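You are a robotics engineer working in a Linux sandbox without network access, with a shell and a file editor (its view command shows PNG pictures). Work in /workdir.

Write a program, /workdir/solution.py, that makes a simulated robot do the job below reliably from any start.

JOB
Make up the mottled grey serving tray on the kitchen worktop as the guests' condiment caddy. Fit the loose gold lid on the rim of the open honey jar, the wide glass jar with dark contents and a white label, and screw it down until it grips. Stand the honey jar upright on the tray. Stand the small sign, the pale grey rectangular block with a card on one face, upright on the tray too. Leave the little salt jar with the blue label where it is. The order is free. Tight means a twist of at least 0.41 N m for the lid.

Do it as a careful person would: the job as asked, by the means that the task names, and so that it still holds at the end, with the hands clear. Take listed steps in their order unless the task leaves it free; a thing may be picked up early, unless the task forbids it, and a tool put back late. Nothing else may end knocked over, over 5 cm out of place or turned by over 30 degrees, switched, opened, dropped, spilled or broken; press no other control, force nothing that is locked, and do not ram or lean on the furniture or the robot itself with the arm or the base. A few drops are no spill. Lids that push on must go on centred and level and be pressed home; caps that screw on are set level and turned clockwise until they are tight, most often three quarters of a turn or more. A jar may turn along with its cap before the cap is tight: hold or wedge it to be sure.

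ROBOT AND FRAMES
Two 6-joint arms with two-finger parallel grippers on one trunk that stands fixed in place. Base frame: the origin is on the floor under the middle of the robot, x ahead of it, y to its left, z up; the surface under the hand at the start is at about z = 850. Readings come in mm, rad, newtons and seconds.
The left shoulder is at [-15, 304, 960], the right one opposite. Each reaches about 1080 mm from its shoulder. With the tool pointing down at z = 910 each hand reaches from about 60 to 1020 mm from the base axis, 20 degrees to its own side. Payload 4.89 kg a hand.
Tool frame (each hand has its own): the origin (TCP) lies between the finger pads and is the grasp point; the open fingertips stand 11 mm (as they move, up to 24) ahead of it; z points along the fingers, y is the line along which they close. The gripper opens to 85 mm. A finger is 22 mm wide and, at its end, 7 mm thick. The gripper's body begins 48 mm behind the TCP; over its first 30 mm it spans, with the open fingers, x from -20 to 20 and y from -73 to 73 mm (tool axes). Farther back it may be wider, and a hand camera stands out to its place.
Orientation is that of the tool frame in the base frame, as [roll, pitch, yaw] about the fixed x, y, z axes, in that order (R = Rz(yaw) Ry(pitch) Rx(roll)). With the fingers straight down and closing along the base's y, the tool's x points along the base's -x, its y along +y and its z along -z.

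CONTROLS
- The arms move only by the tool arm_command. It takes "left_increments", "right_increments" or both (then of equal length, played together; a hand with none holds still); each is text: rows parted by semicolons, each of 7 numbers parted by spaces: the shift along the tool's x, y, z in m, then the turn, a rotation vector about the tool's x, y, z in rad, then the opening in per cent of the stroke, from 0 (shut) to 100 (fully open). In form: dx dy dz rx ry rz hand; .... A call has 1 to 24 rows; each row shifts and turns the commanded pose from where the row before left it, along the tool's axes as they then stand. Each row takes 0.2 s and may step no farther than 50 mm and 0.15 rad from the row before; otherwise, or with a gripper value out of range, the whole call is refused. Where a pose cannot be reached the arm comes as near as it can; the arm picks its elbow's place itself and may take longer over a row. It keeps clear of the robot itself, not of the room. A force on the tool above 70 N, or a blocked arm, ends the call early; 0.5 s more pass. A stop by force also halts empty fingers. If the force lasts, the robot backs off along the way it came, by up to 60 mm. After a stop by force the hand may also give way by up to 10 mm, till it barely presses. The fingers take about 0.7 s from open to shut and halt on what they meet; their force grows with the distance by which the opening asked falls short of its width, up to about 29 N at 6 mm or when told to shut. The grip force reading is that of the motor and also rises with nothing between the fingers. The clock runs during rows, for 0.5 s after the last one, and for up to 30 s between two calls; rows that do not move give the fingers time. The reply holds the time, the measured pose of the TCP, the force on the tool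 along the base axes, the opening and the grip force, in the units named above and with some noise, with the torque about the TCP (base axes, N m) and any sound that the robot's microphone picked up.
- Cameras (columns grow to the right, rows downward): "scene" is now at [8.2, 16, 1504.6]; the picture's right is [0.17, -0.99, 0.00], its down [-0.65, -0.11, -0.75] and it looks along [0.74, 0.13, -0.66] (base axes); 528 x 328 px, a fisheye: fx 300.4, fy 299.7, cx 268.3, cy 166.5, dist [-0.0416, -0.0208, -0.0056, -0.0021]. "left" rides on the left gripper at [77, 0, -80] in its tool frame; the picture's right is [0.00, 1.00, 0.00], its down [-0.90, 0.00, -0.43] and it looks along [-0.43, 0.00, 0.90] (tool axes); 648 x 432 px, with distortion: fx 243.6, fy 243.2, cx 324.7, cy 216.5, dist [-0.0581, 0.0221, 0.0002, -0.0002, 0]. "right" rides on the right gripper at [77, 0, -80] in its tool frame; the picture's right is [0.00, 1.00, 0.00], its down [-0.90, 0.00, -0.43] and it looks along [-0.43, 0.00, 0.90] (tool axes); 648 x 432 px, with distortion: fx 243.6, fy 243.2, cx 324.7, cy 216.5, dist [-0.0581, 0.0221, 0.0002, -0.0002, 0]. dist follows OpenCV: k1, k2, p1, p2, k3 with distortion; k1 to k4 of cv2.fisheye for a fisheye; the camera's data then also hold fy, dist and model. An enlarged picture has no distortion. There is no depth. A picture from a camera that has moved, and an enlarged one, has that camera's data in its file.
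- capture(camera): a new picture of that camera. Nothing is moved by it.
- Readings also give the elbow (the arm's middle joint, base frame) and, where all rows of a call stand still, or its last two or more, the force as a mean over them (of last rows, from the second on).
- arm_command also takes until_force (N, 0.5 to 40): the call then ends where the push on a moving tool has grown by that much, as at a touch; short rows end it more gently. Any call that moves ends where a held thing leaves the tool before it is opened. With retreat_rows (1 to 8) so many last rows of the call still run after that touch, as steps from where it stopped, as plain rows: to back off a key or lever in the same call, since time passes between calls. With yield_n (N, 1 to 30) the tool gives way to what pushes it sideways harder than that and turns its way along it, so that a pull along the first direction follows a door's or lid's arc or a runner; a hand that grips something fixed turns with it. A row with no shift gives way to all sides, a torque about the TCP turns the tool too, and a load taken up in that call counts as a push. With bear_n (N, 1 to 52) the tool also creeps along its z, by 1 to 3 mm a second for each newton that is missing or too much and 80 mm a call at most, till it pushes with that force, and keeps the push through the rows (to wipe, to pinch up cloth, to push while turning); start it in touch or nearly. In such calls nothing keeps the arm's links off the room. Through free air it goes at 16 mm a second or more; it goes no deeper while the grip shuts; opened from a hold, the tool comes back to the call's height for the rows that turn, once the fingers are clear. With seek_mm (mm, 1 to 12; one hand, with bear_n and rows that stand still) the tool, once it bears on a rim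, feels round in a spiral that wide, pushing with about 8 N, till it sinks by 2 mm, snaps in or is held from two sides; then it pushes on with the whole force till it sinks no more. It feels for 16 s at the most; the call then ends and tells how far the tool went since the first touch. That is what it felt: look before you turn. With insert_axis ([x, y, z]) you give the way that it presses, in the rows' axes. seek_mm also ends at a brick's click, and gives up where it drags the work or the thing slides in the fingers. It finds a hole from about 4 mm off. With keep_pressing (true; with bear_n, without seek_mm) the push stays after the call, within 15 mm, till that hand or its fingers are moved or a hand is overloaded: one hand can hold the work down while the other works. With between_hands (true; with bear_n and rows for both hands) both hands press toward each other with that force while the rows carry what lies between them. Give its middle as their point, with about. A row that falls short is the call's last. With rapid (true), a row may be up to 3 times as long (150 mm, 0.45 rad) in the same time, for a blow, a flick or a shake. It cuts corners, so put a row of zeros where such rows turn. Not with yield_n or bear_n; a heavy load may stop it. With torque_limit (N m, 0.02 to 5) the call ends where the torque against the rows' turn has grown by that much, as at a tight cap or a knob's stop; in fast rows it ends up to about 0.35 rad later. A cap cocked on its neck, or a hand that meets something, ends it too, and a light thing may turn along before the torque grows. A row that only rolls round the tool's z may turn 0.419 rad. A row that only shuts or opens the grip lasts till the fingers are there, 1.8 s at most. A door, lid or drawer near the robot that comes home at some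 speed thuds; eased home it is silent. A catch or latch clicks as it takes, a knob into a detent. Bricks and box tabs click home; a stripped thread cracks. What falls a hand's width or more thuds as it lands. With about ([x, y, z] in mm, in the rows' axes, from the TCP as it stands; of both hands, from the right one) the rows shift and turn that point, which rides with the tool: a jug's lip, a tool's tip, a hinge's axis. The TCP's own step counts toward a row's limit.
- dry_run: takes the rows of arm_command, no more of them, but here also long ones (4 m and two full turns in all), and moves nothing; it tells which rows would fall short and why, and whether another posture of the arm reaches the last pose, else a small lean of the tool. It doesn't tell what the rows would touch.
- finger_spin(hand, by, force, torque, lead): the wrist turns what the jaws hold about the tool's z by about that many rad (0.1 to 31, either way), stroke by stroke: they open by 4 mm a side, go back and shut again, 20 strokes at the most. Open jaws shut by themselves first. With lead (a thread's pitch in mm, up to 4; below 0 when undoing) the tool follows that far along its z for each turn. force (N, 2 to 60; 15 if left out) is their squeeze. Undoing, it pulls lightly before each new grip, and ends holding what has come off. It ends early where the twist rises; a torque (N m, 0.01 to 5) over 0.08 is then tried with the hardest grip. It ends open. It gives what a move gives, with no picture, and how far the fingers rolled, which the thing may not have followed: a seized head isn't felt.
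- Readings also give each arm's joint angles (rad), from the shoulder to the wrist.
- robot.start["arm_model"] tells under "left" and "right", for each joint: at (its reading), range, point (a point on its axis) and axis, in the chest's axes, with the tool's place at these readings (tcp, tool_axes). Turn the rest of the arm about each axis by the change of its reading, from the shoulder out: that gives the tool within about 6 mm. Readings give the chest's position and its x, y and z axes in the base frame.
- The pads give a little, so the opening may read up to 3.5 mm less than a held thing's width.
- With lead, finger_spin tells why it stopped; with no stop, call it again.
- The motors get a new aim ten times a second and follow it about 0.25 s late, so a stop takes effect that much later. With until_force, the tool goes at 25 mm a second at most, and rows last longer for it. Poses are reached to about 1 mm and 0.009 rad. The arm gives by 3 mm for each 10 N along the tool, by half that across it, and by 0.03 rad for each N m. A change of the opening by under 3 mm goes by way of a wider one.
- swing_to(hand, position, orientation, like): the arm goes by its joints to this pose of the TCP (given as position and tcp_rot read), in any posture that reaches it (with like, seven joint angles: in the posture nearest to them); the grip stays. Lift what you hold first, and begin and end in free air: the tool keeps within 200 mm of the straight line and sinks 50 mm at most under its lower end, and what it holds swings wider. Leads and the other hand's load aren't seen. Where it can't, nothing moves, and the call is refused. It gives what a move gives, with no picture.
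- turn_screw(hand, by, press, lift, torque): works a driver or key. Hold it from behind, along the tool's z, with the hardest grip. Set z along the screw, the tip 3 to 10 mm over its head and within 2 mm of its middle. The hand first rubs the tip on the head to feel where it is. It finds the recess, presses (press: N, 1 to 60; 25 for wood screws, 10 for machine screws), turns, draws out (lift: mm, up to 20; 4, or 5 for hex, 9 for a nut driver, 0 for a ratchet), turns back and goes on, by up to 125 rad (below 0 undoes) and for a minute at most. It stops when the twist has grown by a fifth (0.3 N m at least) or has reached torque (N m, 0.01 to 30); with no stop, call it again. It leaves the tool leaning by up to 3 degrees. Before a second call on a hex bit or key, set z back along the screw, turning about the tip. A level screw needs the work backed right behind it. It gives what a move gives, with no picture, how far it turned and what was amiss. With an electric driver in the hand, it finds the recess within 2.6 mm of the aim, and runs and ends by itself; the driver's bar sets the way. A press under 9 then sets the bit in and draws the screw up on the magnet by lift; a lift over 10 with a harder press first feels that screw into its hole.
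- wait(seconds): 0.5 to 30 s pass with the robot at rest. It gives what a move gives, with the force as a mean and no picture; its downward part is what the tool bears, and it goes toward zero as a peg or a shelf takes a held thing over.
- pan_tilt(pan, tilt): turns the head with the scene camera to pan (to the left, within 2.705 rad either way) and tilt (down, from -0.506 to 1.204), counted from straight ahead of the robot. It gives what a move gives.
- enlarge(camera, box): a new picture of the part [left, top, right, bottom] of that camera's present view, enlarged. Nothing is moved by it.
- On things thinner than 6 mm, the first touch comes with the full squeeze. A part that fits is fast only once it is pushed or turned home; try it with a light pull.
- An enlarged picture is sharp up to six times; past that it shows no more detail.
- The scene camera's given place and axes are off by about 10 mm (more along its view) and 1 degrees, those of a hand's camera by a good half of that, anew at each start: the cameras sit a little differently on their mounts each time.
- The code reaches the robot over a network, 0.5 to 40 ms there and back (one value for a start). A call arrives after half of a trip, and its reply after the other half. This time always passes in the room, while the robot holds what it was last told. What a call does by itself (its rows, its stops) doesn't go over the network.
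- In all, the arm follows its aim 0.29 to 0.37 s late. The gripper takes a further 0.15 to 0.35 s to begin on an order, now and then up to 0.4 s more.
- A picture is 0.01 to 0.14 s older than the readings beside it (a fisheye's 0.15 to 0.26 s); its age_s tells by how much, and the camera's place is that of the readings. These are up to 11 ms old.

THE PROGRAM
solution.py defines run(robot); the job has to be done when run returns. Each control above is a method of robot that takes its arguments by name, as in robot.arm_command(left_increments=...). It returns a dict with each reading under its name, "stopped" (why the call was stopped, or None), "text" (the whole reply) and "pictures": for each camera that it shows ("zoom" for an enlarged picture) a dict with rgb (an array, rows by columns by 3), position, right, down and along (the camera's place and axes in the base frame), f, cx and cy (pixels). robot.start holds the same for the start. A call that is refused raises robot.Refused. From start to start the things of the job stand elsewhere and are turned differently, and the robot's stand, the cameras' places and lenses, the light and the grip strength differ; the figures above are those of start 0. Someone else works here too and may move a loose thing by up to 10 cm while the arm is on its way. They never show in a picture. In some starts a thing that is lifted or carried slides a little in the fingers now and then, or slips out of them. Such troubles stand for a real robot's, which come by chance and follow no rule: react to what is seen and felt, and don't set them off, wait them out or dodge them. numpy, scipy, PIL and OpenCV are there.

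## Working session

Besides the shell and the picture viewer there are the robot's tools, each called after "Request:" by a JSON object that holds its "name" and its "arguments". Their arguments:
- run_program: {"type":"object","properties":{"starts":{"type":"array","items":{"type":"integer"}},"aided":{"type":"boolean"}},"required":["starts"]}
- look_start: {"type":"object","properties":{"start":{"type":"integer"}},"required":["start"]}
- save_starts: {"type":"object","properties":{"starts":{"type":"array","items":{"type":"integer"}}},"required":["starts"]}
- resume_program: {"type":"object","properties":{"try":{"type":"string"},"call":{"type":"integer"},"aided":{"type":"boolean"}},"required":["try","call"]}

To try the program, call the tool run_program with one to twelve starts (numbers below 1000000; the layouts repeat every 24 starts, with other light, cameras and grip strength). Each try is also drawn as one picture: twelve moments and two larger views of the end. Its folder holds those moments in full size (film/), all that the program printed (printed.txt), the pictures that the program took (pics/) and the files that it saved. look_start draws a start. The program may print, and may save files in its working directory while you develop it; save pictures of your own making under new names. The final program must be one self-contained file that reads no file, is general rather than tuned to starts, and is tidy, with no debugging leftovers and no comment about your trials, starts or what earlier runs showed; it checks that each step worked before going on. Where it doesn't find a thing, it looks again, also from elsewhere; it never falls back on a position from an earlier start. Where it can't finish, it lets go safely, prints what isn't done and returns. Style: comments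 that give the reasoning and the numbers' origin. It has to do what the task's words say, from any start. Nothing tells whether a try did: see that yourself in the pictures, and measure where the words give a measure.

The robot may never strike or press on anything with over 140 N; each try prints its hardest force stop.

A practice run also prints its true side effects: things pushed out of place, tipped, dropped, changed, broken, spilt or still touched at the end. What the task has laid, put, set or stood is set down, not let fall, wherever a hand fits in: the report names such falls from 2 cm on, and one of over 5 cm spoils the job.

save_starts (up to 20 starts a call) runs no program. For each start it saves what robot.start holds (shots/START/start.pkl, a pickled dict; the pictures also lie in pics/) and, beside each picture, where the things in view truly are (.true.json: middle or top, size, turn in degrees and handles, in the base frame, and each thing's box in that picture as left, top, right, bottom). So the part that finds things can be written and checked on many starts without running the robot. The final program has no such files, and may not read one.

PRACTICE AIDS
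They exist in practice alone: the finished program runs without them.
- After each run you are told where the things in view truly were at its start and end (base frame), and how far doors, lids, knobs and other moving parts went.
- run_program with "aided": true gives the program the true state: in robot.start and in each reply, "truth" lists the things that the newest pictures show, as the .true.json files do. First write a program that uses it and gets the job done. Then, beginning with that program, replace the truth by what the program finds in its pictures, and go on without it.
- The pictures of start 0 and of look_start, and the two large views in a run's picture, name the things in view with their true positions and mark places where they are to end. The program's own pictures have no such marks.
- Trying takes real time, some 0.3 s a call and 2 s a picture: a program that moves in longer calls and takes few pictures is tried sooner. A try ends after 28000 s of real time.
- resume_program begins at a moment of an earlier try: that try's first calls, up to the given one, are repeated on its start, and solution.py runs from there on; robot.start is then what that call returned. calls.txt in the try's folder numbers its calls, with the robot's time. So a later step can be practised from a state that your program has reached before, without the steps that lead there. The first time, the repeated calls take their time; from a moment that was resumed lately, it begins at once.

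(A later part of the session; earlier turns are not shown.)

Request:
{"name": "run_program", "arguments": {"starts": [49,60,61,62,63,64,65,66,67,68,69,70], "aided": true}}

```text
start 49: the program ran to its end; ended at 456 s after 254 calls; force stops 0; side effects: none; picture: runs/022_start49/film.png
truly, at the start (base frame, mm): breakfast honey jar middle [700.0, -341.0, 898.0], turned -58.0 degrees; serving tray middle [993.0, -244.0, 858.0], turned -40.0 degrees; wifi sign middle [808.0, -106.0, 907.0], turned -177.0 degrees; salt jar middle [704.0, -449.0, 892.0], turned -45.0 degrees; lid middle [615.0, -290.0, 857.0], turned -45.0 degrees; scouring paste tub middle [646.0, -808.0, 899.0], turned -115.0 degrees
truly, at the end (base frame, mm): breakfast honey jar middle [891.0, -298.0, 902.0], turned -120.0 degrees; serving tray middle [991.0, -247.0, 858.0], turned -40.0 degrees; wifi sign middle [988.0, -229.0, 911.0], turned -179.0 degrees; lid middle [576.0, -887.0, 1019.0], turned -115.0 degrees; scouring paste tub middle [646.0, -808.0, 899.0], turned -115.0 degrees; kitchen tap spout middle [431.0, -919.0, 1146.0], turned to 0.0 degrees (shut 0.0, open 60.0); washing-up liquid bottle middle [576.0, -887.0, 940.0], turned -115.0 degrees; back right burner knob middle [325.0, 502.0, 760.0], turned to 0.0 degrees (shut 0.0, open 160.0); front right burner knob middle [368.0, 460.0, 760.0], turned to 0.0 degrees (shut 0.0, open 160.0); salt jar middle [704.0, -449.0, 892.0], turned -45.0 degrees; glass hob lid middle [637.0, 962.0, 1175.0], turned to 90.0 degrees (shut 0.0, open 90.0); kitchen tap lever middle [452.0, -1024.0, 925.0], turned to -0.0 degrees (shut 0.0, open 40.0)
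truly, parts that move: back right burner knob turns from 0 (shut) to 160 (open) degrees: 0 at the start, 0 to 0 on the way, 0 at the end; front right burner knob turns from 0 (shut) to 160 (open) degrees: 0 at the start, 0 to 0 on the way, 0 at the end; back left burner knob turns from 0 (shut) to 160 (open) degrees: 0 at the start, 0 to 0 on the way, 0 at the end; glass hob lid turns from 0 (shut) to 90 (open) degrees: 90 at the start, 90 to 90 on the way, 90 at the end; oven dial turns from 0 (shut) to 190 (open) degrees: 0 at the start, 0 to 0 on the way, 0 at the end; oven timer turns from 0 (shut) to 200 (open) degrees: 0 at the start, 0 to 0 on the way, 0 at the end; pan cupboard door turns from 0 (shut) to 88 (open) degrees: 0 at the start, 0 to 0 on the way, 0 at the end; lighter trigger slides from 0 (shut) to 3 (open) mm: -0 at the start, -0 to -0 on the way, -0 at the end
EMU kind high /workdir/runs/022_start49
[192] note: lid slid -4.0
[192] EMU high
[200] Setback: the lid has slid up in the fingers.
[371] Setback: the jar has slipped out of the fingers.
[456] Done.
cpu 30s views 30 twist 0.59 jar: margin 52 foot 854.0 tilt 0; sign: margin 58 foot 854.0 tilt 0; lid over jar 45.0 tilt 0

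start 60: the program ran to its end; ended at 430 s after 246 calls; force stops 0; side effects: none; picture: runs/022_start60/film.png
truly, at the start (base frame, mm): breakfast honey jar middle [766.0, -167.0, 898.0], turned 164.0 degrees; serving tray middle [1013.0, -396.0, 858.0], turned 140.0 degrees; wifi sign middle [1002.0, -142.0, 907.0], turned 48.0 degrees; salt jar middle [738.0, -483.0, 892.0], turned -45.0 degrees; lid middle [651.0, -325.0, 857.0], turned -45.0 degrees; kitchen tap spout middle [467.0, -954.0, 1146.0], turned to 0.0 degrees (shut 0.0, open 60.0); lid middle [612.0, -923.0, 1019.0], turned -115.0 degrees; scouring paste tub middle [681.0, -843.0, 899.0], turned -115.0 degrees
truly, at the end (base frame, mm): breakfast honey jar middle [933.0, -420.0, 902.0], turned 114.0 degrees; serving tray middle [1013.0, -396.0, 858.0], turned 140.0 degrees; wifi sign middle [1026.0, -313.0, 911.0], turned 45.0 degrees; back left burner knob middle [318.0, 509.0, 760.0], turned to 0.0 degrees (shut 0.0, open 160.0); lid middle [612.0, -923.0, 1019.0], turned -115.0 degrees; back right burner knob middle [361.0, 467.0, 760.0], turned to 0.0 degrees (shut 0.0, open 160.0); kitchen tap spout middle [467.0, -954.0, 1146.0], turned to 0.0 degrees (shut 0.0, open 60.0); scouring paste tub middle [681.0, -843.0, 899.0], turned -115.0 degrees; front right burner knob middle [403.0, 425.0, 760.0], turned to 0.0 degrees (shut 0.0, open 160.0); salt jar middle [738.0, -483.0, 892.0], turned -45.0 degrees; washing-up liquid bottle middle [612.0, -923.0, 940.0], turned -115.0 degrees; oven dial middle [191.0, 637.0, 760.0], turned to 0.0 degrees (shut 0.0, open 190.0); glass hob lid middle [672.0, 927.0, 1175.0], turned to 90.0 degrees (shut 0.0, open 90.0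)
truly, parts that move: kitchen tap spout turns from 0 (shut) to 60 (open) degrees: 0 at the start, 0 to 0 on the way, 0 at the end; back left burner knob turns from 0 (shut) to 160 (open) degrees: 0 at the start, 0 to 0 on the way, 0 at the end; back right burner knob turns from 0 (shut) to 160 (open) degrees: 0 at the start, 0 to 0 on the way, 0 at the end; front left burner knob turns from 0 (shut) to 160 (open) degrees: 0 at the start, 0 to 0 on the way, 0 at the end; front right burner knob turns from 0 (shut) to 160 (open) degrees: 0 at the start, 0 to 0 on the way, 0 at the end; oven timer turns from 0 (shut) to 200 (open) degrees: 0 at the start, 0 to 0 on the way, 0 at the end; oven dial turns from 0 (shut) to 190 (open) degrees: 0 at the start, 0 to 0 on the way, 0 at the end; glass hob lid turns from 0 (shut) to 90 (open) degrees: 90 at the start, 90 to 90 on the way, 90 at the end
EMU kind fall /workdir/runs/022_start60
[166] EMU fall
[171] Setback: the lid has slipped out of the fingers.
[430] Done.
cpu 27s views 33 twist 0.61 jar: margin 50 foot 854.0 tilt 0; sign: margin 61 foot 854.0 tilt 0; lid over jar 45.0 tilt 0

start 61: the program ran to its end; ended at 1938 s after 1055 calls; force stops 0; side effects: none; picture: runs/022_start61/film.png
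truly, at the start (base frame, mm): breakfast honey jar middle [595.0, 401.0, 898.0], turned 126.0 degrees; serving tray middle [850.0, 613.0, 858.0], turned 3.0 degrees; wifi sign middle [560.0, 560.0, 907.0], turned 159.0 degrees; lid middle [590.0, 230.0, 857.0], turned 0.0 degrees
truly, at the end (base frame, mm): breakfast honey jar middle [590.0, 439.0, 898.0], turned 45.0 degrees; serving tray middle [850.0, 613.0, 858.0], turned 3.0 degrees; wifi sign middle [838.0, 524.0, 911.0], turned 135.0 degrees; lid middle [590.0, 439.0, 943.0], turned 70.0 degrees; salt jar middle [720.0, 313.0, 892.0], turned 0.0 degrees
truly, parts that move: lighter trigger slides from 0 (shut) to 3 (open) mm: -0 at the start, -0 to -0 on the way, -0 at the end; coffee maker lid turns from 0 (shut) to 85 (open) degrees: -0 at the start, -0 to -0 on the way, -0 at the end; pan cupboard door turns from 0 (shut) to 88 (open) degrees: 0 at the start, 0 to 0 on the way, 0 at the end; coffee maker switch turns from 0 (shut) to 36 (open) degrees: -0 at the start, -0 to -0 on the way, -0 at the end
EMU kind onjar /workdir/runs/022_start61
[168] EMU onjar
[171] Setback: the lid has slipped out of the fingers.
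[231] Setback: no room for the right wrist to flip.
[264] Setback: no room for the right wrist to flip.
[299] Setback: no room for the right wrist to flip.
[332] Setback: no room for the right wrist to flip.
[366] Setback: no room for the right wrist to flip.
[399] Setback: no room for the right wrist to flip.
[532] Setback: the jar has slipped out of the fingers.
[659] Setback: no room for the right wrist to flip.
[693] Setback: no room for the right wrist to flip.
[726] Setback: no room for the right wrist to flip.
[760] Setback: no room for the right wrist to flip.
[793] Setback: no room for the right wrist to flip.
[827] Setback: the jar was held up on its way.
[1049] Setback: no room for the right wrist to flip.
[1083] Setback: no room for the right wrist to flip.
[1117] Setback: no room for the right wrist to flip.
[1150] Setback: no room for the right wrist to flip.
[1185] Setback: no room for the right wrist to flip.
[1219] Setback: no room for the right wrist to flip.
[1254] Setback: the jar was held up on its way.
[1475] Setback: no room for the right wrist to flip.
[1507] Setback: no room for the right wrist to flip.
[1541] Setback: no room for the right wrist to flip.
[1575] Setback: no room for the right wrist to flip.
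[1608] Setback: no room for the right wrist to flip.
[1642] Setback: no room for the right wrist to flip.
[1859] Setback: no room for the right wrist to flip.
[1893] Setback: no room for the right wrist to flip.
[1926] Setback: no room for the right wrist to flip.
[1938] Not done: the lid is not tight; the jar is not on the tray.
cpu 130s views 108 twist 0.00 jar: margin -174 foot 850.0 tilt 0; sign: margin 58 foot 854.0 tilt 0; lid over jar 45.0 tilt 0

start 62: the program ran to its end; ended at 410 s after 227 calls; force stops 0; side effects: none; picture: runs/022_start62/film.png
truly, at the start (base frame, mm): breakfast honey jar middle [758.0, -104.0, 898.0], turned 64.0 degrees; serving tray middle [969.0, -241.0, 858.0], turned -52.0 degrees; wifi sign middle [901.0, 5.0, 907.0], turned 35.0 degrees; salt jar middle [665.0, -339.0, 892.0], turned -45.0 degrees; lid middle [651.0, -254.0, 857.0], turned -45.0 degrees
truly, at the end (base frame, mm): breakfast honey jar middle [875.0, -296.0, 902.0], turned -1.0 degrees; serving tray middle [969.0, -241.0, 858.0], turned -52.0 degrees; wifi sign middle [950.0, -198.0, 911.0], turned 30.0 degrees; kitchen tap spout middle [467.0, -883.0, 1146.0], turned to 0.0 degrees (shut 0.0, open 60.0); lid middle [612.0, -852.0, 1019.0], turned -115.0 degrees; washing-up liquid bottle middle [612.0, -852.0, 940.0], turned -115.0 degrees; scouring paste tub middle [681.0, -773.0, 899.0], turned -115.0 degrees; back right burner knob middle [361.0, 538.0, 760.0], turned to 0.0 degrees (shut 0.0, open 160.0); front right burner knob middle [403.0, 495.0, 760.0], turned to 0.0 degrees (shut 0.0, open 160.0); kitchen tap lever middle [488.0, -989.0, 925.0], turned to -0.0 degrees (shut 0.0, open 40.0); salt jar middle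 [665.0, -339.0, 892.0], turned -45.0 degrees; oven dial middle [191.0, 707.0, 760.0], turned to 0.0 degrees (shut 0.0, open 190.0)
truly, parts that move: back right burner knob turns from 0 (shut) to 160 (open) degrees: 0 at the start, 0 to 0 on the way, 0 at the end; back left burner knob turns from 0 (shut) to 160 (open) degrees: 0 at the start, 0 to 0 on the way, 0 at the end; front right burner knob turns from 0 (shut) to 160 (open) degrees: 0 at the start, 0 to 0 on the way, 0 at the end; front left burner knob turns from 0 (shut) to 160 (open) degrees: 0 at the start, 0 to 0 on the way, 0 at the end; oven timer turns from 0 (shut) to 200 (open) degrees: 0 at the start, 0 to 0 on the way, 0 at the end; oven dial turns from 0 (shut) to 190 (open) degrees: 0 at the start, 0 to 0 on the way, 0 at the end; kitchen tap spout turns from 0 (shut) to 60 (open) degrees: 0 at the start, 0 to 0 on the way, 0 at the end; kitchen tap lever turns from 0 (shut) to 40 (open) degrees: -0 at the start, -0 to -0 on the way, -0 at the end
EMU kind onjar /workdir/runs/022_start62
[192] EMU onjar
[195] Setback: the lid has slipped out of the fingers.
[410] Done.
cpu 27s views 27 twist 0.57 jar: margin 67 foot 854.0 tilt 0; sign: margin 56 foot 854.0 tilt 0; lid over jar 45.0 tilt 0

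start 63: the program ran to its end; ended at 495 s after 268 calls; force stops 1, the hardest at 70 N; side effects: none; picture: runs/022_start63/film.png
truly, at the start (base frame, mm): breakfast honey jar middle [677.0, -161.0, 898.0], turned 121.0 degrees; serving tray middle [1088.0, -184.0, 858.0], turned -42.0 degrees; wifi sign middle [896.0, 55.0, 907.0], turned -26.0 degrees; lid middle [615.0, -290.0, 857.0], turned -45.0 degrees; salt jar middle [784.0, -304.0, 892.0], turned -45.0 degrees
truly, at the end (base frame, mm): breakfast honey jar middle [1035.0, -312.0, 902.0], turned 63.0 degrees; serving tray middle [1088.0, -184.0, 858.0], turned -42.0 degrees; wifi sign middle [1043.0, -214.0, 911.0], turned -15.0 degrees; lid middle [577.0, -887.0, 1019.0], turned -115.0 degrees; scouring paste tub middle [646.0, -808.0, 899.0], turned -115.0 degrees; kitchen tap spout middle [431.0, -919.0, 1146.0], turned to 0.0 degrees (shut 0.0, open 60.0); washing-up liquid bottle middle [577.0, -887.0, 940.0], turned -115.0 degrees; back right burner knob middle [325.0, 502.0, 760.0], turned to 0.0 degrees (shut 0.0, open 160.0); front right burner knob middle [368.0, 460.0, 760.0], turned to 0.0 degrees (shut 0.0, open 160.0); glass hob lid middle [637.0, 963.0, 1175.0], turned to 90.0 degrees (shut 0.0, open 90.0); oven dial middle [155.0, 672.0, 760.0], turned to 0.0 degrees (shut 0.0, open 190.0); kitchen tap lever middle [452.0, -1024.0, 925.0], turned to -0.0 degrees (shut 0.0, open 40.0)
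truly, parts that move: back right burner knob turns from 0 (shut) to 160 (open) degrees: 0 at the start, 0 to 0 on the way, 0 at the end; front right burner knob turns from 0 (shut) to 160 (open) degrees: 0 at the start, 0 to 0 on the way, 0 at the end; back left burner knob turns from 0 (shut) to 160 (open) degrees: 0 at the start, 0 to 0 on the way, 0 at the end; front left burner knob turns from 0 (shut) to 160 (open) degrees: 0 at the start, 0 to 0 on the way, 0 at the end; oven timer turns from 0 (shut) to 200 (open) degrees: 0 at the start, 0 to 0 on the way, 0 at the end; glass hob lid turns from 0 (shut) to 90 (open) degrees: 90 at the start, 90 to 90 on the way, 90 at the end; oven dial turns from 0 (shut) to 190 (open) degrees: 0 at the start, 0 to 0 on the way, 0 at the end; lighter trigger slides from 0 (shut) to 3 (open) mm: -0 at the start, -0 to -0 on the way, -0 at the end
EMU kind screw /workdir/runs/022_start63
[195] EMU screw
[206] Setback: the lid does not catch on the jar.
[211] Setback: the right hand stopped 44 mm short: stopped in row 6 (right hand): the force on the tool passed its l
[236] Setback: the jar is not where it was expected.
[266] Setback: the lid is not where it was expected.
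[495] Done.
cpu 26s views 31 twist 0.58 jar: margin 45 foot 854.0 tilt 0; sign: margin 54 foot 854.0 tilt 0; lid over jar 45.0 tilt 0

start 64: the program ran to its end; ended at 1707 s after 969 calls; force stops 0; side effects: none; picture: runs/022_start64/film.png
truly, at the start (base frame, mm): breakfast honey jar middle [694.0, 412.0, 898.0], turned -65.0 degrees; serving tray middle [896.0, 480.0, 858.0], turned 3.0 degrees; wifi sign middle [606.0, 566.0, 907.0], turned 59.0 degrees; lid middle [590.0, 230.0, 857.0], turned 0.0 degrees; lighter trigger middle [413.0, 920.0, 872.0], slid to -0.0 (shut 0.0, open 3.0); salt jar middle [766.0, 180.0, 892.0], turned 0.0 degrees; gas lighter middle [407.0, 885.0, 860.0], turned -100.0 degrees
truly, at the end (base frame, mm): breakfast honey jar middle [683.0, 360.0, 898.0], turned -117.0 degrees; serving tray middle [896.0, 480.0, 858.0], turned 3.0 degrees; wifi sign middle [879.0, 510.0, 911.0], turned 46.0 degrees; lid middle [683.0, 360.0, 943.0], turned 93.0 degrees
truly, parts that move: lighter trigger slides from 0 (shut) to 3 (open) mm: -0 at the start, -0 to -0 on the way, -0 at the end; pan cupboard door turns from 0 (shut) to 88 (open) degrees: 0 at the start, 0 to 0 on the way, 0 at the end
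EMU kind move /workdir/runs/022_start64
[190] EMU moved jar [53. 49.]
[232] EMU moved jar [-49.  24.]
[240] EMU moved jar [-53.  60.]
[263] Setback: no room for the right wrist to flip.
[296] Setback: no room for the right wrist to flip.
[328] Setback: no room for the right wrist to flip.
[362] Setback: no room for the right wrist to flip.
[395] Setback: no room for the right wrist to flip.
[427] Setback: no room for the right wrist to flip.
[587] Setback: no room for the right wrist to flip.
[619] Setback: no room for the right wrist to flip.
[652] Setback: no room for the right wrist to flip.
[684] Setback: no room for the right wrist to flip.
[717] Setback: no room for the right wrist to flip.
[751] Setback: no room for the right wrist to flip.
[903] Setback: no room for the right wrist to flip.
[937] Setback: no room for the right wrist to flip.
[970] Setback: no room for the right wrist to flip.
[1003] Setback: no room for the right wrist to flip.
[1037] Setback: no room for the right wrist to flip.
[1071] Setback: no room for the right wrist to flip.
[1232] Setback: no room for the right wrist to flip.
[1266] Setback: no room for the right wrist to flip.
[1301] Setback: no room for the right wrist to flip.
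[1334] Setback: no room for the right wrist to flip.
[1366] Setback: no room for the right wrist to flip.
[1399] Setback: no room for the right wrist to flip.
[1562] Setback: no room for the right wrist to flip.
[1594] Setback: no room for the right wrist to flip.
[1628] Setback: no room for the right wrist to flip.
[1662] Setback: no room for the right wrist to flip.
[1695] Setback: no room for the right wrist to flip.
[1707] Not done: the lid is not tight; the jar is not on the tray.
cpu 108s views 118 twist 0.00 jar: margin -124 foot 850.0 tilt 0; sign: margin 57 foot 854.0 tilt 0; lid over jar 45.0 tilt 0

start 65: the program ran to its end; ended at 503 s after 283 calls; force stops 0; side effects: none; picture: runs/022_start65/film.png
truly, at the start (base frame, mm): breakfast honey jar middle [761.0, -153.0, 898.0], turned 38.0 degrees; serving tray middle [1054.0, -218.0, 858.0], turned -42.0 degrees; wifi sign middle [885.0, -135.0, 907.0], turned -132.0 degrees; lid middle [615.0, -290.0, 857.0], turned -45.0 degrees; salt jar middle [750.0, -339.0, 892.0], turned -45.0 degrees
truly, at the end (base frame, mm): breakfast honey jar middle [1002.0, -344.0, 902.0], turned -29.0 degrees; serving tray middle [1058.0, -220.0, 858.0], turned -41.0 degrees; wifi sign middle [994.0, -225.0, 911.0], turned -134.0 degrees; lid middle [1002.0, -344.0, 947.0], turned 18.0 degrees; salt jar middle [750.0, -339.0, 892.0], turned -45.0 degrees; back right burner knob middle [325.0, 502.0, 760.0], turned to 0.0 degrees (shut 0.0, open 160.0); front right burner knob middle [368.0, 460.0, 760.0], turned to 0.0 degrees (shut 0.0, open 160.0); oven timer middle [198.0, 629.0, 760.0], turned to 0.0 degrees (shut 0.0, open 200.0); glass hob lid middle [637.0, 962.0, 1175.0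], turned to 90.0 degrees (shut 0.0, open 90.0)
truly, parts that move: back right burner knob turns from 0 (shut) to 160 (open) degrees: 0 at the start, 0 to 0 on the way, 0 at the end; back left burner knob turns from 0 (shut) to 160 (open) degrees: 0 at the start, 0 to 0 on the way, 0 at the end; front right burner knob turns from 0 (shut) to 160 (open) degrees: 0 at the start, 0 to 0 on the way, 0 at the end; front left burner knob turns from 0 (shut) to 160 (open) degrees: 0 at the start, 0 to 0 on the way, 0 at the end; glass hob lid turns from 0 (shut) to 90 (open) degrees: 90 at the start, 90 to 90 on the way, 90 at the end; oven timer turns from 0 (shut) to 200 (open) degrees: 0 at the start, 0 to 0 on the way, 0 at the end; pan cupboard door turns from 0 (shut) to 88 (open) degrees: 0 at the start, 0 to 0 on the way, 0 at the end; lighter trigger slides from 0 (shut) to 3 (open) mm: -0 at the start, -0 to -0 on the way, -0 at the end
EMU kind high /workdir/runs/022_start65
[146] EMU high
[155] Setback: the lid has slid up in the fingers.
[322] Setback: the jar was held up on its way.
[363] Setback: the jar has slipped out of the fingers.
[403] Setback: the jar has slipped out of the fingers.
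[498] Setback: no clear way for the right hand.
[501] Setback: no clear way for the right hand.
[501] Setback: no clear way for the right hand.
[503] Setback: no clear way for the right hand.
[503] Setback: no clear way for the right hand.
[503] Done.
cpu 34s views 31 twist 0.59 jar: margin 45 foot 854.0 tilt 0; sign: margin 62 foot 854.0 tilt 0; lid over jar 45.0 tilt 0

start 66: the program ran to its end; ended at 533 s after 300 calls; force stops 0; side effects: none; picture: runs/022_start66/film.png
truly, at the start (base frame, mm): breakfast honey jar middle [733.0, -215.0, 898.0], turned -118.0 degrees; serving tray middle [1041.0, -232.0, 858.0], turned -42.0 degrees; wifi sign middle [877.0, -77.0, 907.0], turned 78.0 degrees; salt jar middle [737.0, -352.0, 892.0], turned -45.0 degrees; lid middle [615.0, -290.0, 857.0], turned -45.0 degrees; scouring paste tub middle [646.0, -808.0, 899.0], turned -115.0 degrees
truly, at the end (base frame, mm): breakfast honey jar middle [919.0, -299.0, 902.0], turned 173.0 degrees; serving tray middle [1041.0, -232.0, 858.0], turned -42.0 degrees; wifi sign middle [1002.0, -209.0, 911.0], turned 59.0 degrees; lid middle [577.0, -887.0, 1019.0], turned -115.0 degrees; scouring paste tub middle [646.0, -808.0, 899.0], turned -115.0 degrees; kitchen tap spout middle [431.0, -919.0, 1146.0], turned to 0.0 degrees (shut 0.0, open 60.0); washing-up liquid bottle middle [577.0, -887.0, 940.0], turned -115.0 degrees; back right burner knob middle [325.0, 502.0, 760.0], turned to 0.0 degrees (shut 0.0, open 160.0); front right burner knob middle [368.0, 460.0, 760.0], turned to 0.0 degrees (shut 0.0, open 160.0); glass hob lid middle [637.0, 963.0, 1175.0], turned to 90.0 degrees (shut 0.0, open 90.0); oven dial middle [155.0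, 672.0, 760.0], turned to 0.0 degrees (shut 0.0, open 190.0); kitchen tap lever middle [452.0, -1024.0, 925.0], turned to -0.0 degrees (shut 0.0, open 40.0); salt jar middle [737.0, -352.0, 892.0], turned -45.0 degrees
truly, parts that move: back right burner knob turns from 0 (shut) to 160 (open) degrees: 0 at the start, 0 to 0 on the way, 0 at the end; back left burner knob turns from 0 (shut) to 160 (open) degrees: 0 at the start, 0 to 0 on the way, 0 at the end; front right burner knob turns from 0 (shut) to 160 (open) degrees: 0 at the start, 0 to 0 on the way, 0 at the end; front left burner knob turns from 0 (shut) to 160 (open) degrees: 0 at the start, 0 to 0 on the way, 0 at the end; oven timer turns from 0 (shut) to 200 (open) degrees: 0 at the start, 0 to 0 on the way, 0 at the end; glass hob lid turns from 0 (shut) to 90 (open) degrees: 90 at the start, 90 to 90 on the way, 90 at the end; oven dial turns from 0 (shut) to 190 (open) degrees: 0 at the start, 0 to 0 on the way, 0 at the end; coffee maker lid turns from 0 (shut) to 85 (open) degrees: -0 at the start, -0 to -0 on the way, -0 at the end
EMU kind move /workdir/runs/022_start66
[45] EMU moved sign [-77. -39.]
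[116] Setback: no clear way for the right hand.
[118] Setback: no clear way for the right hand.
[118] Setback: no clear way for the right hand.
[118] Setback: no clear way for the right hand.
[120] Setback: no clear way for the right hand.
[120] Setback: no clear way for the right hand.
[120] Setback: no clear way for the right hand.
[122] Setback: no clear way for the right hand.
[122] Setback: no clear way for the right hand.
[122] Setback: no clear way for the right hand.
[124] Setback: no clear way for the right hand.
[124] Setback: no clear way for the right hand.
[124] Setback: no clear way for the right hand.
[126] Setback: no clear way for the right hand.
[126] Setback: no clear way for the right hand.
[126] Setback: no clear way for the right hand.
[128] Setback: no clear way for the right hand.
[128] Setback: no clear way for the right hand.
[367] EMU moved jar [-18.  24.]
[533] Done.
cpu 33s views 36 twist 0.60 jar: margin 44 foot 854.0 tilt 0; sign: margin 55 foot 854.0 tilt 0; lid over jar 45.0 tilt 0

start 67: the program ran to its end; ended at 465 s after 253 calls; force stops 0; side effects: none; picture: runs/022_start67/film.png
truly, at the start (base frame, mm): breakfast honey jar middle [694.0, -140.0, 898.0], turned -92.0 degrees; serving tray middle [1072.0, -229.0, 858.0], turned -37.0 degrees; wifi sign middle [883.0, -37.0, 907.0], turned 39.0 degrees; lid middle [615.0, -290.0, 857.0], turned -45.0 degrees; salt jar middle [767.0, -321.0, 892.0], turned -45.0 degrees
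truly, at the end (base frame, mm): breakfast honey jar middle [1017.0, -351.0, 902.0], turned -149.0 degrees; serving tray middle [1072.0, -229.0, 858.0], turned -37.0 degrees; wifi sign middle [1015.0, -224.0, 911.0], turned 45.0 degrees; lid middle [1017.0, -351.0, 947.0], turned 16.0 degrees; salt jar middle [767.0, -321.0, 892.0], turned -45.0 degrees; back right burner knob middle [325.0, 502.0, 760.0], turned to 0.0 degrees (shut 0.0, open 160.0); front right burner knob middle [368.0, 460.0, 760.0], turned to 0.0 degrees (shut 0.0, open 160.0); glass hob lid middle [637.0, 963.0, 1175.0], turned to 90.0 degrees (shut 0.0, open 90.0)
truly, parts that move: back right burner knob turns from 0 (shut) to 160 (open) degrees: 0 at the start, 0 to 0 on the way, 0 at the end; front right burner knob turns from 0 (shut) to 160 (open) degrees: 0 at the start, 0 to 0 on the way, 0 at the end; back left burner knob turns from 0 (shut) to 160 (open) degrees: 0 at the start, 0 to 0 on the way, 0 at the end; front left burner knob turns from 0 (shut) to 160 (open) degrees: 0 at the start, 0 to 0 on the way, 0 at the end; oven timer turns from 0 (shut) to 200 (open) degrees: 0 at the start, 0 to 0 on the way, 0 at the end; glass hob lid turns from 0 (shut) to 90 (open) degrees: 90 at the start, 90 to 90 on the way, 90 at the end; oven dial turns from 0 (shut) to 190 (open) degrees: 0 at the start, 0 to 0 on the way, 0 at the end; lighter trigger slides from 0 (shut) to 3 (open) mm: -0 at the start, -0 to -0 on the way, -0 at the end
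EMU kind screw /workdir/runs/022_start67
[173] EMU screw
[184] Setback: the lid does not catch on the jar.
[190] Setback: the right hand stopped 30 mm short: None.
[217] Setback: the jar is not where it was expected.
[245] Setback: the lid is not where it was expected.
[461] Setback: no clear way for the right hand.
[463] Setback: no clear way for the right hand.
[463] Setback: no clear way for the right hand.
[465] Setback: no clear way for the right hand.
[465] Setback: no clear way for the right hand.
[465] Done.
cpu 26s views 30 twist 0.59 jar: margin 45 foot 854.0 tilt 0; sign: margin 53 foot 854.0 tilt 0; lid over jar 45.0 tilt 0

start 68: the program ran to its end; ended at 444 s after 241 calls; force stops 0; side effects: none; picture: runs/022_start68/film.png
truly, at the start (base frame, mm): breakfast honey jar middle [722.0, -128.0, 898.0], turned 112.0 degrees; serving tray middle [991.0, -301.0, 858.0], turned 142.0 degrees; wifi sign middle [887.0, 55.0, 907.0], turned 102.0 degrees; salt jar middle [699.0, -390.0, 892.0], turned -45.0 degrees; lid middle [615.0, -290.0, 857.0], turned -45.0 degrees
truly, at the end (base frame, mm): breakfast honey jar middle [911.0, -328.0, 902.0], turned 48.0 degrees; serving tray middle [991.0, -301.0, 858.0], turned 142.0 degrees; wifi sign middle [998.0, -218.0, 911.0], turned 60.0 degrees; lid middle [576.0, -887.0, 1019.0], turned -115.0 degrees; scouring paste tub middle [646.0, -808.0, 899.0], turned -115.0 degrees; kitchen tap spout middle [431.0, -919.0, 1146.0], turned to 0.0 degrees (shut 0.0, open 60.0); washing-up liquid bottle middle [576.0, -887.0, 940.0], turned -115.0 degrees; back right burner knob middle [325.0, 502.0, 760.0], turned to 0.0 degrees (shut 0.0, open 160.0); front right burner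 knob middle [368.0, 460.0, 760.0], turned to 0.0 degrees (shut 0.0, open 160.0); salt jar middle [699.0, -390.0, 892.0], turned -45.0 degrees; glass hob lid middle [637.0, 962.0, 1175.0], turned to 90.0 degrees (shut 0.0, open 90.0); oven dial middle [156.0, 672.0, 760.0], turned to 0.0 degrees (shut 0.0, open 190.0); kitchen tap lever middle [452.0, -1024.0, 925.0], turned to -0.0 degrees (shut 0.0, open 40.0)
truly, parts that move: back right burner knob turns from 0 (shut) to 160 (open) degrees: 0 at the start, 0 to 0 on the way, 0 at the end; back left burner knob turns from 0 (shut) to 160 (open) degrees: 0 at the start, 0 to 0 on the way, 0 at the end; front right burner knob turns from 0 (shut) to 160 (open) degrees: 0 at the start, 0 to 0 on the way, 0 at the end; front left burner knob turns from 0 (shut) to 160 (open) degrees: 0 at the start, 0 to 0 on the way, 0 at the end; oven timer turns from 0 (shut) to 200 (open) degrees: 0 at the start, 0 to 0 on the way, 0 at the end; glass hob lid turns from 0 (shut) to 90 (open) degrees: 90 at the start, 90 to 90 on the way, 90 at the end; oven dial turns from 0 (shut) to 190 (open) degrees: 0 at the start, 0 to 0 on the way, 0 at the end; kitchen tap lever turns from 0 (shut) to 40 (open) degrees: -0 at the start, -0 to -0 on the way, -0 at the end
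EMU kind move /workdir/runs/022_start68
[36] EMU moved tray [-3. 81.]
[91] EMU moved sign [-19.  54.]
[444] Done.
cpu 34s views 30 twist 0.56 jar: margin 49 foot 854.0 tilt 0; sign: margin 56 foot 854.0 tilt 0; lid over jar 45.0 tilt 0

start 69: the program ran to its end; ended at 1705 s after 961 calls; force stops 0; side effects: none; picture: runs/022_start69/film.png
truly, at the start (base frame, mm): breakfast honey jar middle [604.0, 360.0, 898.0], turned -127.0 degrees; serving tray middle [874.0, 493.0, 858.0], turned 7.0 degrees; wifi sign middle [598.0, 476.0, 907.0], turned -14.0 degrees; lid middle [590.0, 230.0, 857.0], turned 0.0 degrees
truly, at the end (base frame, mm): breakfast honey jar middle [658.0, 361.0, 898.0], turned -175.0 degrees; serving tray middle [874.0, 493.0, 858.0], turned 7.0 degrees; wifi sign middle [860.0, 463.0, 911.0], turned -14.0 degrees; lid middle [658.0, 361.0, 943.0], turned 93.0 degrees
truly, parts that move: lighter trigger slides from 0 (shut) to 3 (open) mm: -0 at the start, -0 to -0 on the way, -0 at the end; pan cupboard door turns from 0 (shut) to 88 (open) degrees: 0 at the start, 0 to 0 on the way, 0 at the end
EMU kind high /workdir/runs/022_start69
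[166] EMU high
[175] Setback: the lid has slid up in the fingers.
[231] Setback: no room for the right wrist to flip.
[262] Setback: no room for the right wrist to flip.
[294] Setback: no room for the right wrist to flip.
[326] Setback: no room for the right wrist to flip.
[358] Setback: no room for the right wrist to flip.
[391] Setback: no room for the right wrist to flip.
[564] Setback: no room for the right wrist to flip.
[596] Setback: no room for the right wrist to flip.
[630] Setback: no room for the right wrist to flip.
[662] Setback: no room for the right wrist to flip.
[694] Setback: no room for the right wrist to flip.
[728] Setback: no room for the right wrist to flip.
[896] Setback: no room for the right wrist to flip.
[928] Setback: no room for the right wrist to flip.
[960] Setback: no room for the right wrist to flip.
[993] Setback: no room for the right wrist to flip.
[1025] Setback: no room for the right wrist to flip.
[1059] Setback: no room for the right wrist to flip.
[1220] Setback: no room for the right wrist to flip.
[1255] Setback: no room for the right wrist to flip.
[1290] Setback: no room for the right wrist to flip.
[1324] Setback: no room for the right wrist to flip.
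[1358] Setback: no room for the right wrist to flip.
[1391] Setback: no room for the right wrist to flip.
[1558] Setback: no room for the right wrist to flip.
[1591] Setback: no room for the right wrist to flip.
[1622] Setback: no room for the right wrist to flip.
[1658] Setback: no room for the right wrist to flip.
[1693] Setback: no room for the right wrist to flip.
[1705] Not done: the lid is not tight; the jar is not on the tray.
cpu 113s views 110 twist 0.00 jar: margin -135 foot 850.0 tilt 0; sign: margin 49 foot 854.0 tilt 0; lid over jar 45.0 tilt 0

start 70: the program ran to its end; ended at 2033 s after 1128 calls; force stops 0; side effects: none; picture: runs/022_start70/film.png
truly, at the start (base frame, mm): breakfast honey jar middle [686.0, 276.0, 898.0], turned -53.0 degrees; serving tray middle [825.0, 563.0, 858.0], turned 175.0 degrees; wifi sign middle [626.0, 643.0, 907.0], turned 84.0 degrees; salt jar middle [669.0, 180.0, 892.0], turned 0.0 degrees; lid middle [590.0, 230.0, 857.0], turned 0.0 degrees
truly, at the end (base frame, mm): breakfast honey jar middle [619.0, 329.0, 898.0], turned -104.0 degrees; serving tray middle [825.0, 563.0, 858.0], turned 175.0 degrees; wifi sign middle [774.0, 499.0, 911.0], turned 75.0 degrees; lid middle [619.0, 329.0, 943.0], turned -146.0 degrees
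truly, parts that move: lighter trigger slides from 0 (shut) to 3 (open) mm: -0 at the start, -0 to -0 on the way, -0 at the end; coffee maker lid turns from 0 (shut) to 85 (open) degrees: -0 at the start, -0 to -0 on the way, -0 at the end; coffee maker switch turns from 0 (shut) to 36 (open) degrees: -0 at the start, -0 to -0 on the way, -0 at the end; pan cupboard door turns from 0 (shut) to 88 (open) degrees: 0 at the start, 0 to 0 on the way, 0 at the end; kitchen tap spout turns from 0 (shut) to 60 (open) degrees: 0 at the start, 0 to 0 on the way, 0 at the end
EMU kind onjar /workdir/runs/022_start70
[188] EMU onjar
[191] Setback: the lid has slipped out of the fingers.
[292] Setback: no room for the right wrist to flip.
[325] Setback: no room for the right wrist to flip.
[357] Setback: no room for the right wrist to flip.
[391] Setback: no room for the right wrist to flip.
[424] Setback: no room for the right wrist to flip.
[458] Setback: no room for the right wrist to flip.
[702] Setback: no room for the right wrist to flip.
[737] Setback: no room for the right wrist to flip.
[769] Setback: no room for the right wrist to flip.
[802] Setback: no room for the right wrist to flip.
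[835] Setback: no room for the right wrist to flip.
[869] Setback: no room for the right wrist to flip.
[1115] Setback: no room for the right wrist to flip.
[1148] Setback: no room for the right wrist to flip.
[1182] Setback: no room for the right wrist to flip.
[1218] Setback: no room for the right wrist to flip.
[1250] Setback: no room for the right wrist to flip.
[1284] Setback: no room for the right wrist to flip.
[1520] Setback: no room for the right wrist to flip.
[1554] Setback: no room for the right wrist to flip.
[1588] Setback: no room for the right wrist to flip.
[1621] Setback: no room for the right wrist to flip.
[1656] Setback: no room for the right wrist to flip.
[1689] Setback: no room for the right wrist to flip.
[1918] Setback: no room for the right wrist to flip.
[1952] Setback: no room for the right wrist to flip.
[1987] Setback: no room for the right wrist to flip.
[2021] Setback: no room for the right wrist to flip.
[2033] Not done: the lid is not tight; the jar is not on the tray.
cpu 117s views 114 twist 0.00 jar: margin -129 foot 850.0 tilt 0; sign: margin 55 foot 854.0 tilt 0; lid over jar 45.0 tilt 0
```

```bash
cd /workdir; sl(){ awk -F'[][]' -v a=$2 -v b=$3 '$2+0>a && $2+0<b' runs/$1/log.txt | sed 's/ose now lies on.*//' | cut -c1-200; echo ------; }; sl 022_start63 190 270; sl 022_start65 305 410; sl 022_start66 95 117; sl 022_start49 355 385
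```

```text
[ 192.1]   lid in fingers 1.0 true [-1.2  0.2 -0.4] tilt 1 over jar [-1.  0.]
[ 195.3]    arm r {'until_force': 3.0} at [ 678.  -160.7  959.5] F [ 1.1  0.3 -0.3] M [0.0, -0.02, 0.04] gap 59.3 
[ 195.3] EMU screw
[ 195.3] screw_on [ 677.4 -161.6  959.1]
[ 196.8]    arm r {'bear_n': 9.0} at [ 678.  -160.7  959.6] F [-0.9  0.7  9.1] M [-0.23, 0.21, -0.07] gap 59.7 
[ 201.5]    arm r {'bear_n': 9.0, 'torque_limit': 0.3} at [ 679.8 -160.9  957. ] F [ 3.7 -0.1  8.6] M [-0.36, -0.35, 0.09] gap 59.7 
[ 206.2]    arm r {'bear_n': 9.0} at [ 678.  -159.8  959.5] F [-1.1  2.6 11. ] M [-0.04, 0.11, -0.09] gap 59.7 
[ 206.2] Setback: the lid does not catch on the jar.
[ 206.2] make_safe 
[ 206.2] put_down 
[ 207.5]    TRUTH moved jar [677.0, -158.0, 899.0] -> [678.0, -160.0, 921.0] yaw 173.0 173.0
[ 209.8]    TRUTH moved jar [678.0, -160.0, 921.0] -> [794.0, -155.0, 921.0] yaw 173.0 174.0
[ 211.4]    TRUTH moved jar [794.0, -155.0, 921.0] -> [796.0, -156.0, 898.0] yaw 174.0 174.0
[ 211.4]    arm r {} at [ 797.8 -156.6  942.7] F [-0.8  0.2 -0.5] M [-0.04, 0.03, -0.02] gap 59.1  after the stop); the commanded pose is now the measured one
[ 211.4] Setback: the right hand stopped 44 mm short: stopped in row 6 (right hand): the force on the tool passed its limit at 70 N (the readings are from after the stop); the commanded pose is now th
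[ 222.5] fit_lid 
[ 233.7]  fol#17 r: jar 0.07/w0.08 (-118.9,-5.6 ±0)
[ 236.0]  fol#18 s: tray 0.64 (0.7,-2.1,-0d ±8) | salt 0.51 (1.0,-1.4 ±7) | jar 0.00/w0.32 (-118.9,-5.6 ±0)
[ 236.0] Setback: the jar is not where it was expected.
[ 236.0] make_safe 
[ 236.0] put_down 
[ 243.6] touch_down 
[ 244.9]    arm r {'until_force': 5.0} at [ 796.9 -155.2  903.9] F [ 0.4 -0.8  2.5] M [0.02, 0.0, 0.03] gap 85.2 
[ 244.9]   touch_down -> None {'lid': ([796.0, -156.0, 945.0], -33.0, 0), 'jar': ([796.0, -156.0, 898.0], 174.0, 0), 'sign': ([1043.0, -214.0, 911.0], -15.0, 0)}
[ 256.4] survey 
[ 258.6]  fol#19 s: tray 0.77 (0.8,-2.2,0d ±7) | salt 0.52 (1.1,-1.5 ±7) | sign 0.71/w0.72 (0.0,-0.5,0d ±9)
[ 258.6]  dis#19 s: lid w0.65 (126.1,-25.5 ±24) | jar w0.46 (0.4,-0.8 ±22)
[ 265.6]  fol#20 r: tray 0.98 (0.9,-1.6,-0d ±7) | lid 0.00/w0.00 (126.1,-25.2 ±24) | salt 0.44/w0.44 (1.1,-1.3 ±6) | sign 0.76 (-0.1,-0.7,0d ±8) | jar 0.26/w0.26 (0.4,-0.7 ±22)
[ 265.6] Setback: the lid is not where it was expected.
[ 265.6] make_safe 
[ 265.6] put_down 
------
[ 309.8]   took: gap 68.7 grip force 24.7 ahead 0.4 height 68.8 L4.6 L4.5
[ 321.7]    arm r {'until_force': 2.0} at [ 798.5 -210.   930.3] F [-0.4  0.2 -0.5] M [0.03, -0.01, 0.0] gap 69.7 
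[ 322.5]    arm r {'until_force': 2.0} at [ 798.3 -210.5  931.4] F [-0.5 -1.2  1.8] M [-0.04, 0.03, 0.01] gap 66.5 
[ 322.5] Setback: the jar was held up on its way.
[ 322.5] make_safe 
[ 322.5] put_down 
[ 322.5] touch_down 
[ 323.6]    arm r {'until_force': 5.0} at [ 798.3 -210.6  931.6] F [ 0.5 -0.6  1.5] M [0.03, 0.05, 0.04] gap 66.1 
[ 323.6]   touch_down -> None {'lid': ([802.0, -206.0, 943.0], 20.0, 0), 'jar': ([802.0, -206.0, 898.0], -27.0, 0), 'sign': ([991.0, -222.0, 911.0], -135.0, 0)}
[ 337.5]  fol#23 r: tray 0.97 (0.4,0.5,-0d ±8) | salt 0.63 (-0.6,1.5 ±5) | sign 0.61/w0.61 (-0.8,-0.3,-3d ±7) | jar 0.81 (-2.1,-2.5 ±7)
[ 337.5] stand_on_tray jar 
[ 342.3]  fol#24 r: tray 0.96 (0.3,0.6,-0d ±8) | salt 0.64 (-0.5,1.6 ±5) | sign 0.64/w0.63 (-0.8,-0.5,-3d ±7) | jar 0.72 (-2.1,-1.6 ±7) L-0.2
[ 345.8] take jar right tilt -28 ahead 0 heading -150 [ 799.9 -207.6  918.4]
[ 355.3]   took: gap 69.5 grip force 24.7 ahead -0.1 height 68.1 L4.5
[ 362.7]    arm r {'until_force': 2.0} at [ 821.9 -238.8  946.4] F [-1.7  1.  -0.9] M [-0.03, -0.02, -0.03] gap 74.3 
[ 362.7] Setback: the jar has slipped out of the fingers.
[ 362.7] make_safe 
[ 362.7] put_down 
[ 367.5] touch_down 
[ 368.7]    arm r {'until_force': 5.0} at [ 799.8 -208.7  949.1] F [ 1.6 -0.1 -1.7] M [-0.06, -0.05, 0.06] gap 58.0 
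[ 368.7]   touch_down -> None {'lid': ([792.0, -213.0, 945.0], 6.0, 9), 'jar': ([798.0, -210.0, 901.0], -42.0, 9), 'sign': ([994.0, -225.0, 911.0], -134.0, 0)}
[ 370.2]    TRUTH moved jar [798.0, -210.0, 901.0] -> [807.0, -204.0, 898.0] yaw -42.0 -42.0
[ 370.2]    TRUTH moved lid [792.0, -213.0, 945.0] -> [807.0, -204.0, 943.0] yaw 6.0 5.0
[ 382.5]  fol#25 r: tray 0.97 (-3.8,2.3,-1d ±8) | salt 0.65 (-0.2,1.4 ±4) | sign 0.63/w0.62 (-3.8,2.2,-3d ±6) | jar 0.82 (-4.2,-2.8 ±7)
[ 382.5] stand_on_tray jar 
[ 387.2]  fol#26 r: tray 0.97 (-3.9,2.2,-1d ±8) | salt 0.61 (-0.0,1.6 ±4) | sign 0.57/w0.57 (-3.8,2.1,-3d ±6) | jar 0.68 (-3.8,-2.1 ±7) L0.1
[ 390.6] take jar right tilt -28 ahead 0 heading -150 [ 803.2 -206.1  918.4]
[ 400.3]   took: gap 67.5 grip force 24.4 ahead -0.8 height 68.0
[ 402.6]    arm r {'until_force': 2.0} at [ 804.2 -207.4  948.1] F [ 0.4 -3.5  3.5] M [-0.06, -0.02, 0.01] gap 58.2 
[ 402.6] Setback: the jar has slipped out of the fingers.
[ 402.6] make_safe 
[ 402.6] put_down 
[ 402.6] touch_down 
[ 403.8]    arm r {'until_force': 5.0} at [ 803.9 -206.1  947.9] F [-0.4 -1.1  0.8] M [-0.05, -0.01, -0.01] gap 58.2 
[ 403.8]   touch_down -> None {'lid': ([807.0, -204.0, 943.0], 4.0, 0), 'jar': ([807.0, -204.0, 898.0], -43.0, 0), 'sign': ([994.0, -225.0, 911.0], -134.0, 0)}
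------
[ 103.4]  fol#11 r: 
[ 105.6]  fol#12 s: tray 0.92 (-0.4,0.2,-0d ±7) | lid 0.83 (-1.0,-0.2 ±7) | salt 0.61 (0.1,-0.4 ±8) | jar 0.53/w0.53 (-0.7,-0.0 ±0)
[ 105.6] touch_down 
[ 109.8]    arm r {'until_force': 5.0} at [1002.2 -208.6  965.7] F [ 0.4 -0.1  0.1] M [-0.01, -0.02, 0.05] gap 39.6 
[ 109.8]   touch_down -> None {'lid': ([615.0, -290.0, 857.0], -45.0, 0), 'jar': ([733.0, -215.0, 898.0], -118.0, 0), 'sign': ([1002.0, -209.0, 911.0], 59.0, 0)}
[ 115.8]  fol#13 r: tray 0.71 (-0.8,-0.2,-0d ±6) | sign 0.78 (-0.2,-0.1,1d ±7)
[ 115.8] fit_lid 
[ 115.8] Setback: no clear way for the right hand.
[ 115.8] make_safe 
[ 115.8] put_down 
------
[ 369.7]    arm r {'until_force': 2.0} at [ 821.9 -326.3  943.4] F [0.2 0.5 0.5] M [0.03, -0.01, -0.03] gap 72.2 
[ 370.6]    arm r {'until_force': 2.0} at [ 822.5 -324.6  945.2] F [-0.1  2.8  3.9] M [0.1, 0.01, -0.04] gap 59.6 
[ 370.6] Setback: the jar has slipped out of the fingers.
[ 370.6] make_safe 
[ 370.6] put_down 
[ 375.1] touch_down 
[ 376.4]    arm r {'until_force': 5.0} at [ 723.4 -342.9  942. ] F [ 0.7  0.4 -2.9] M [-0.06, -0.05, 0.03] gap 59.4 
[ 376.4]   touch_down -> None {'lid': ([728.0, -346.0, 943.0], 162.0, 0), 'jar': ([728.0, -345.0, 898.0], -101.0, 0), 'sign': ([988.0, -229.0, 911.0], -179.0, 0)}
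------
```

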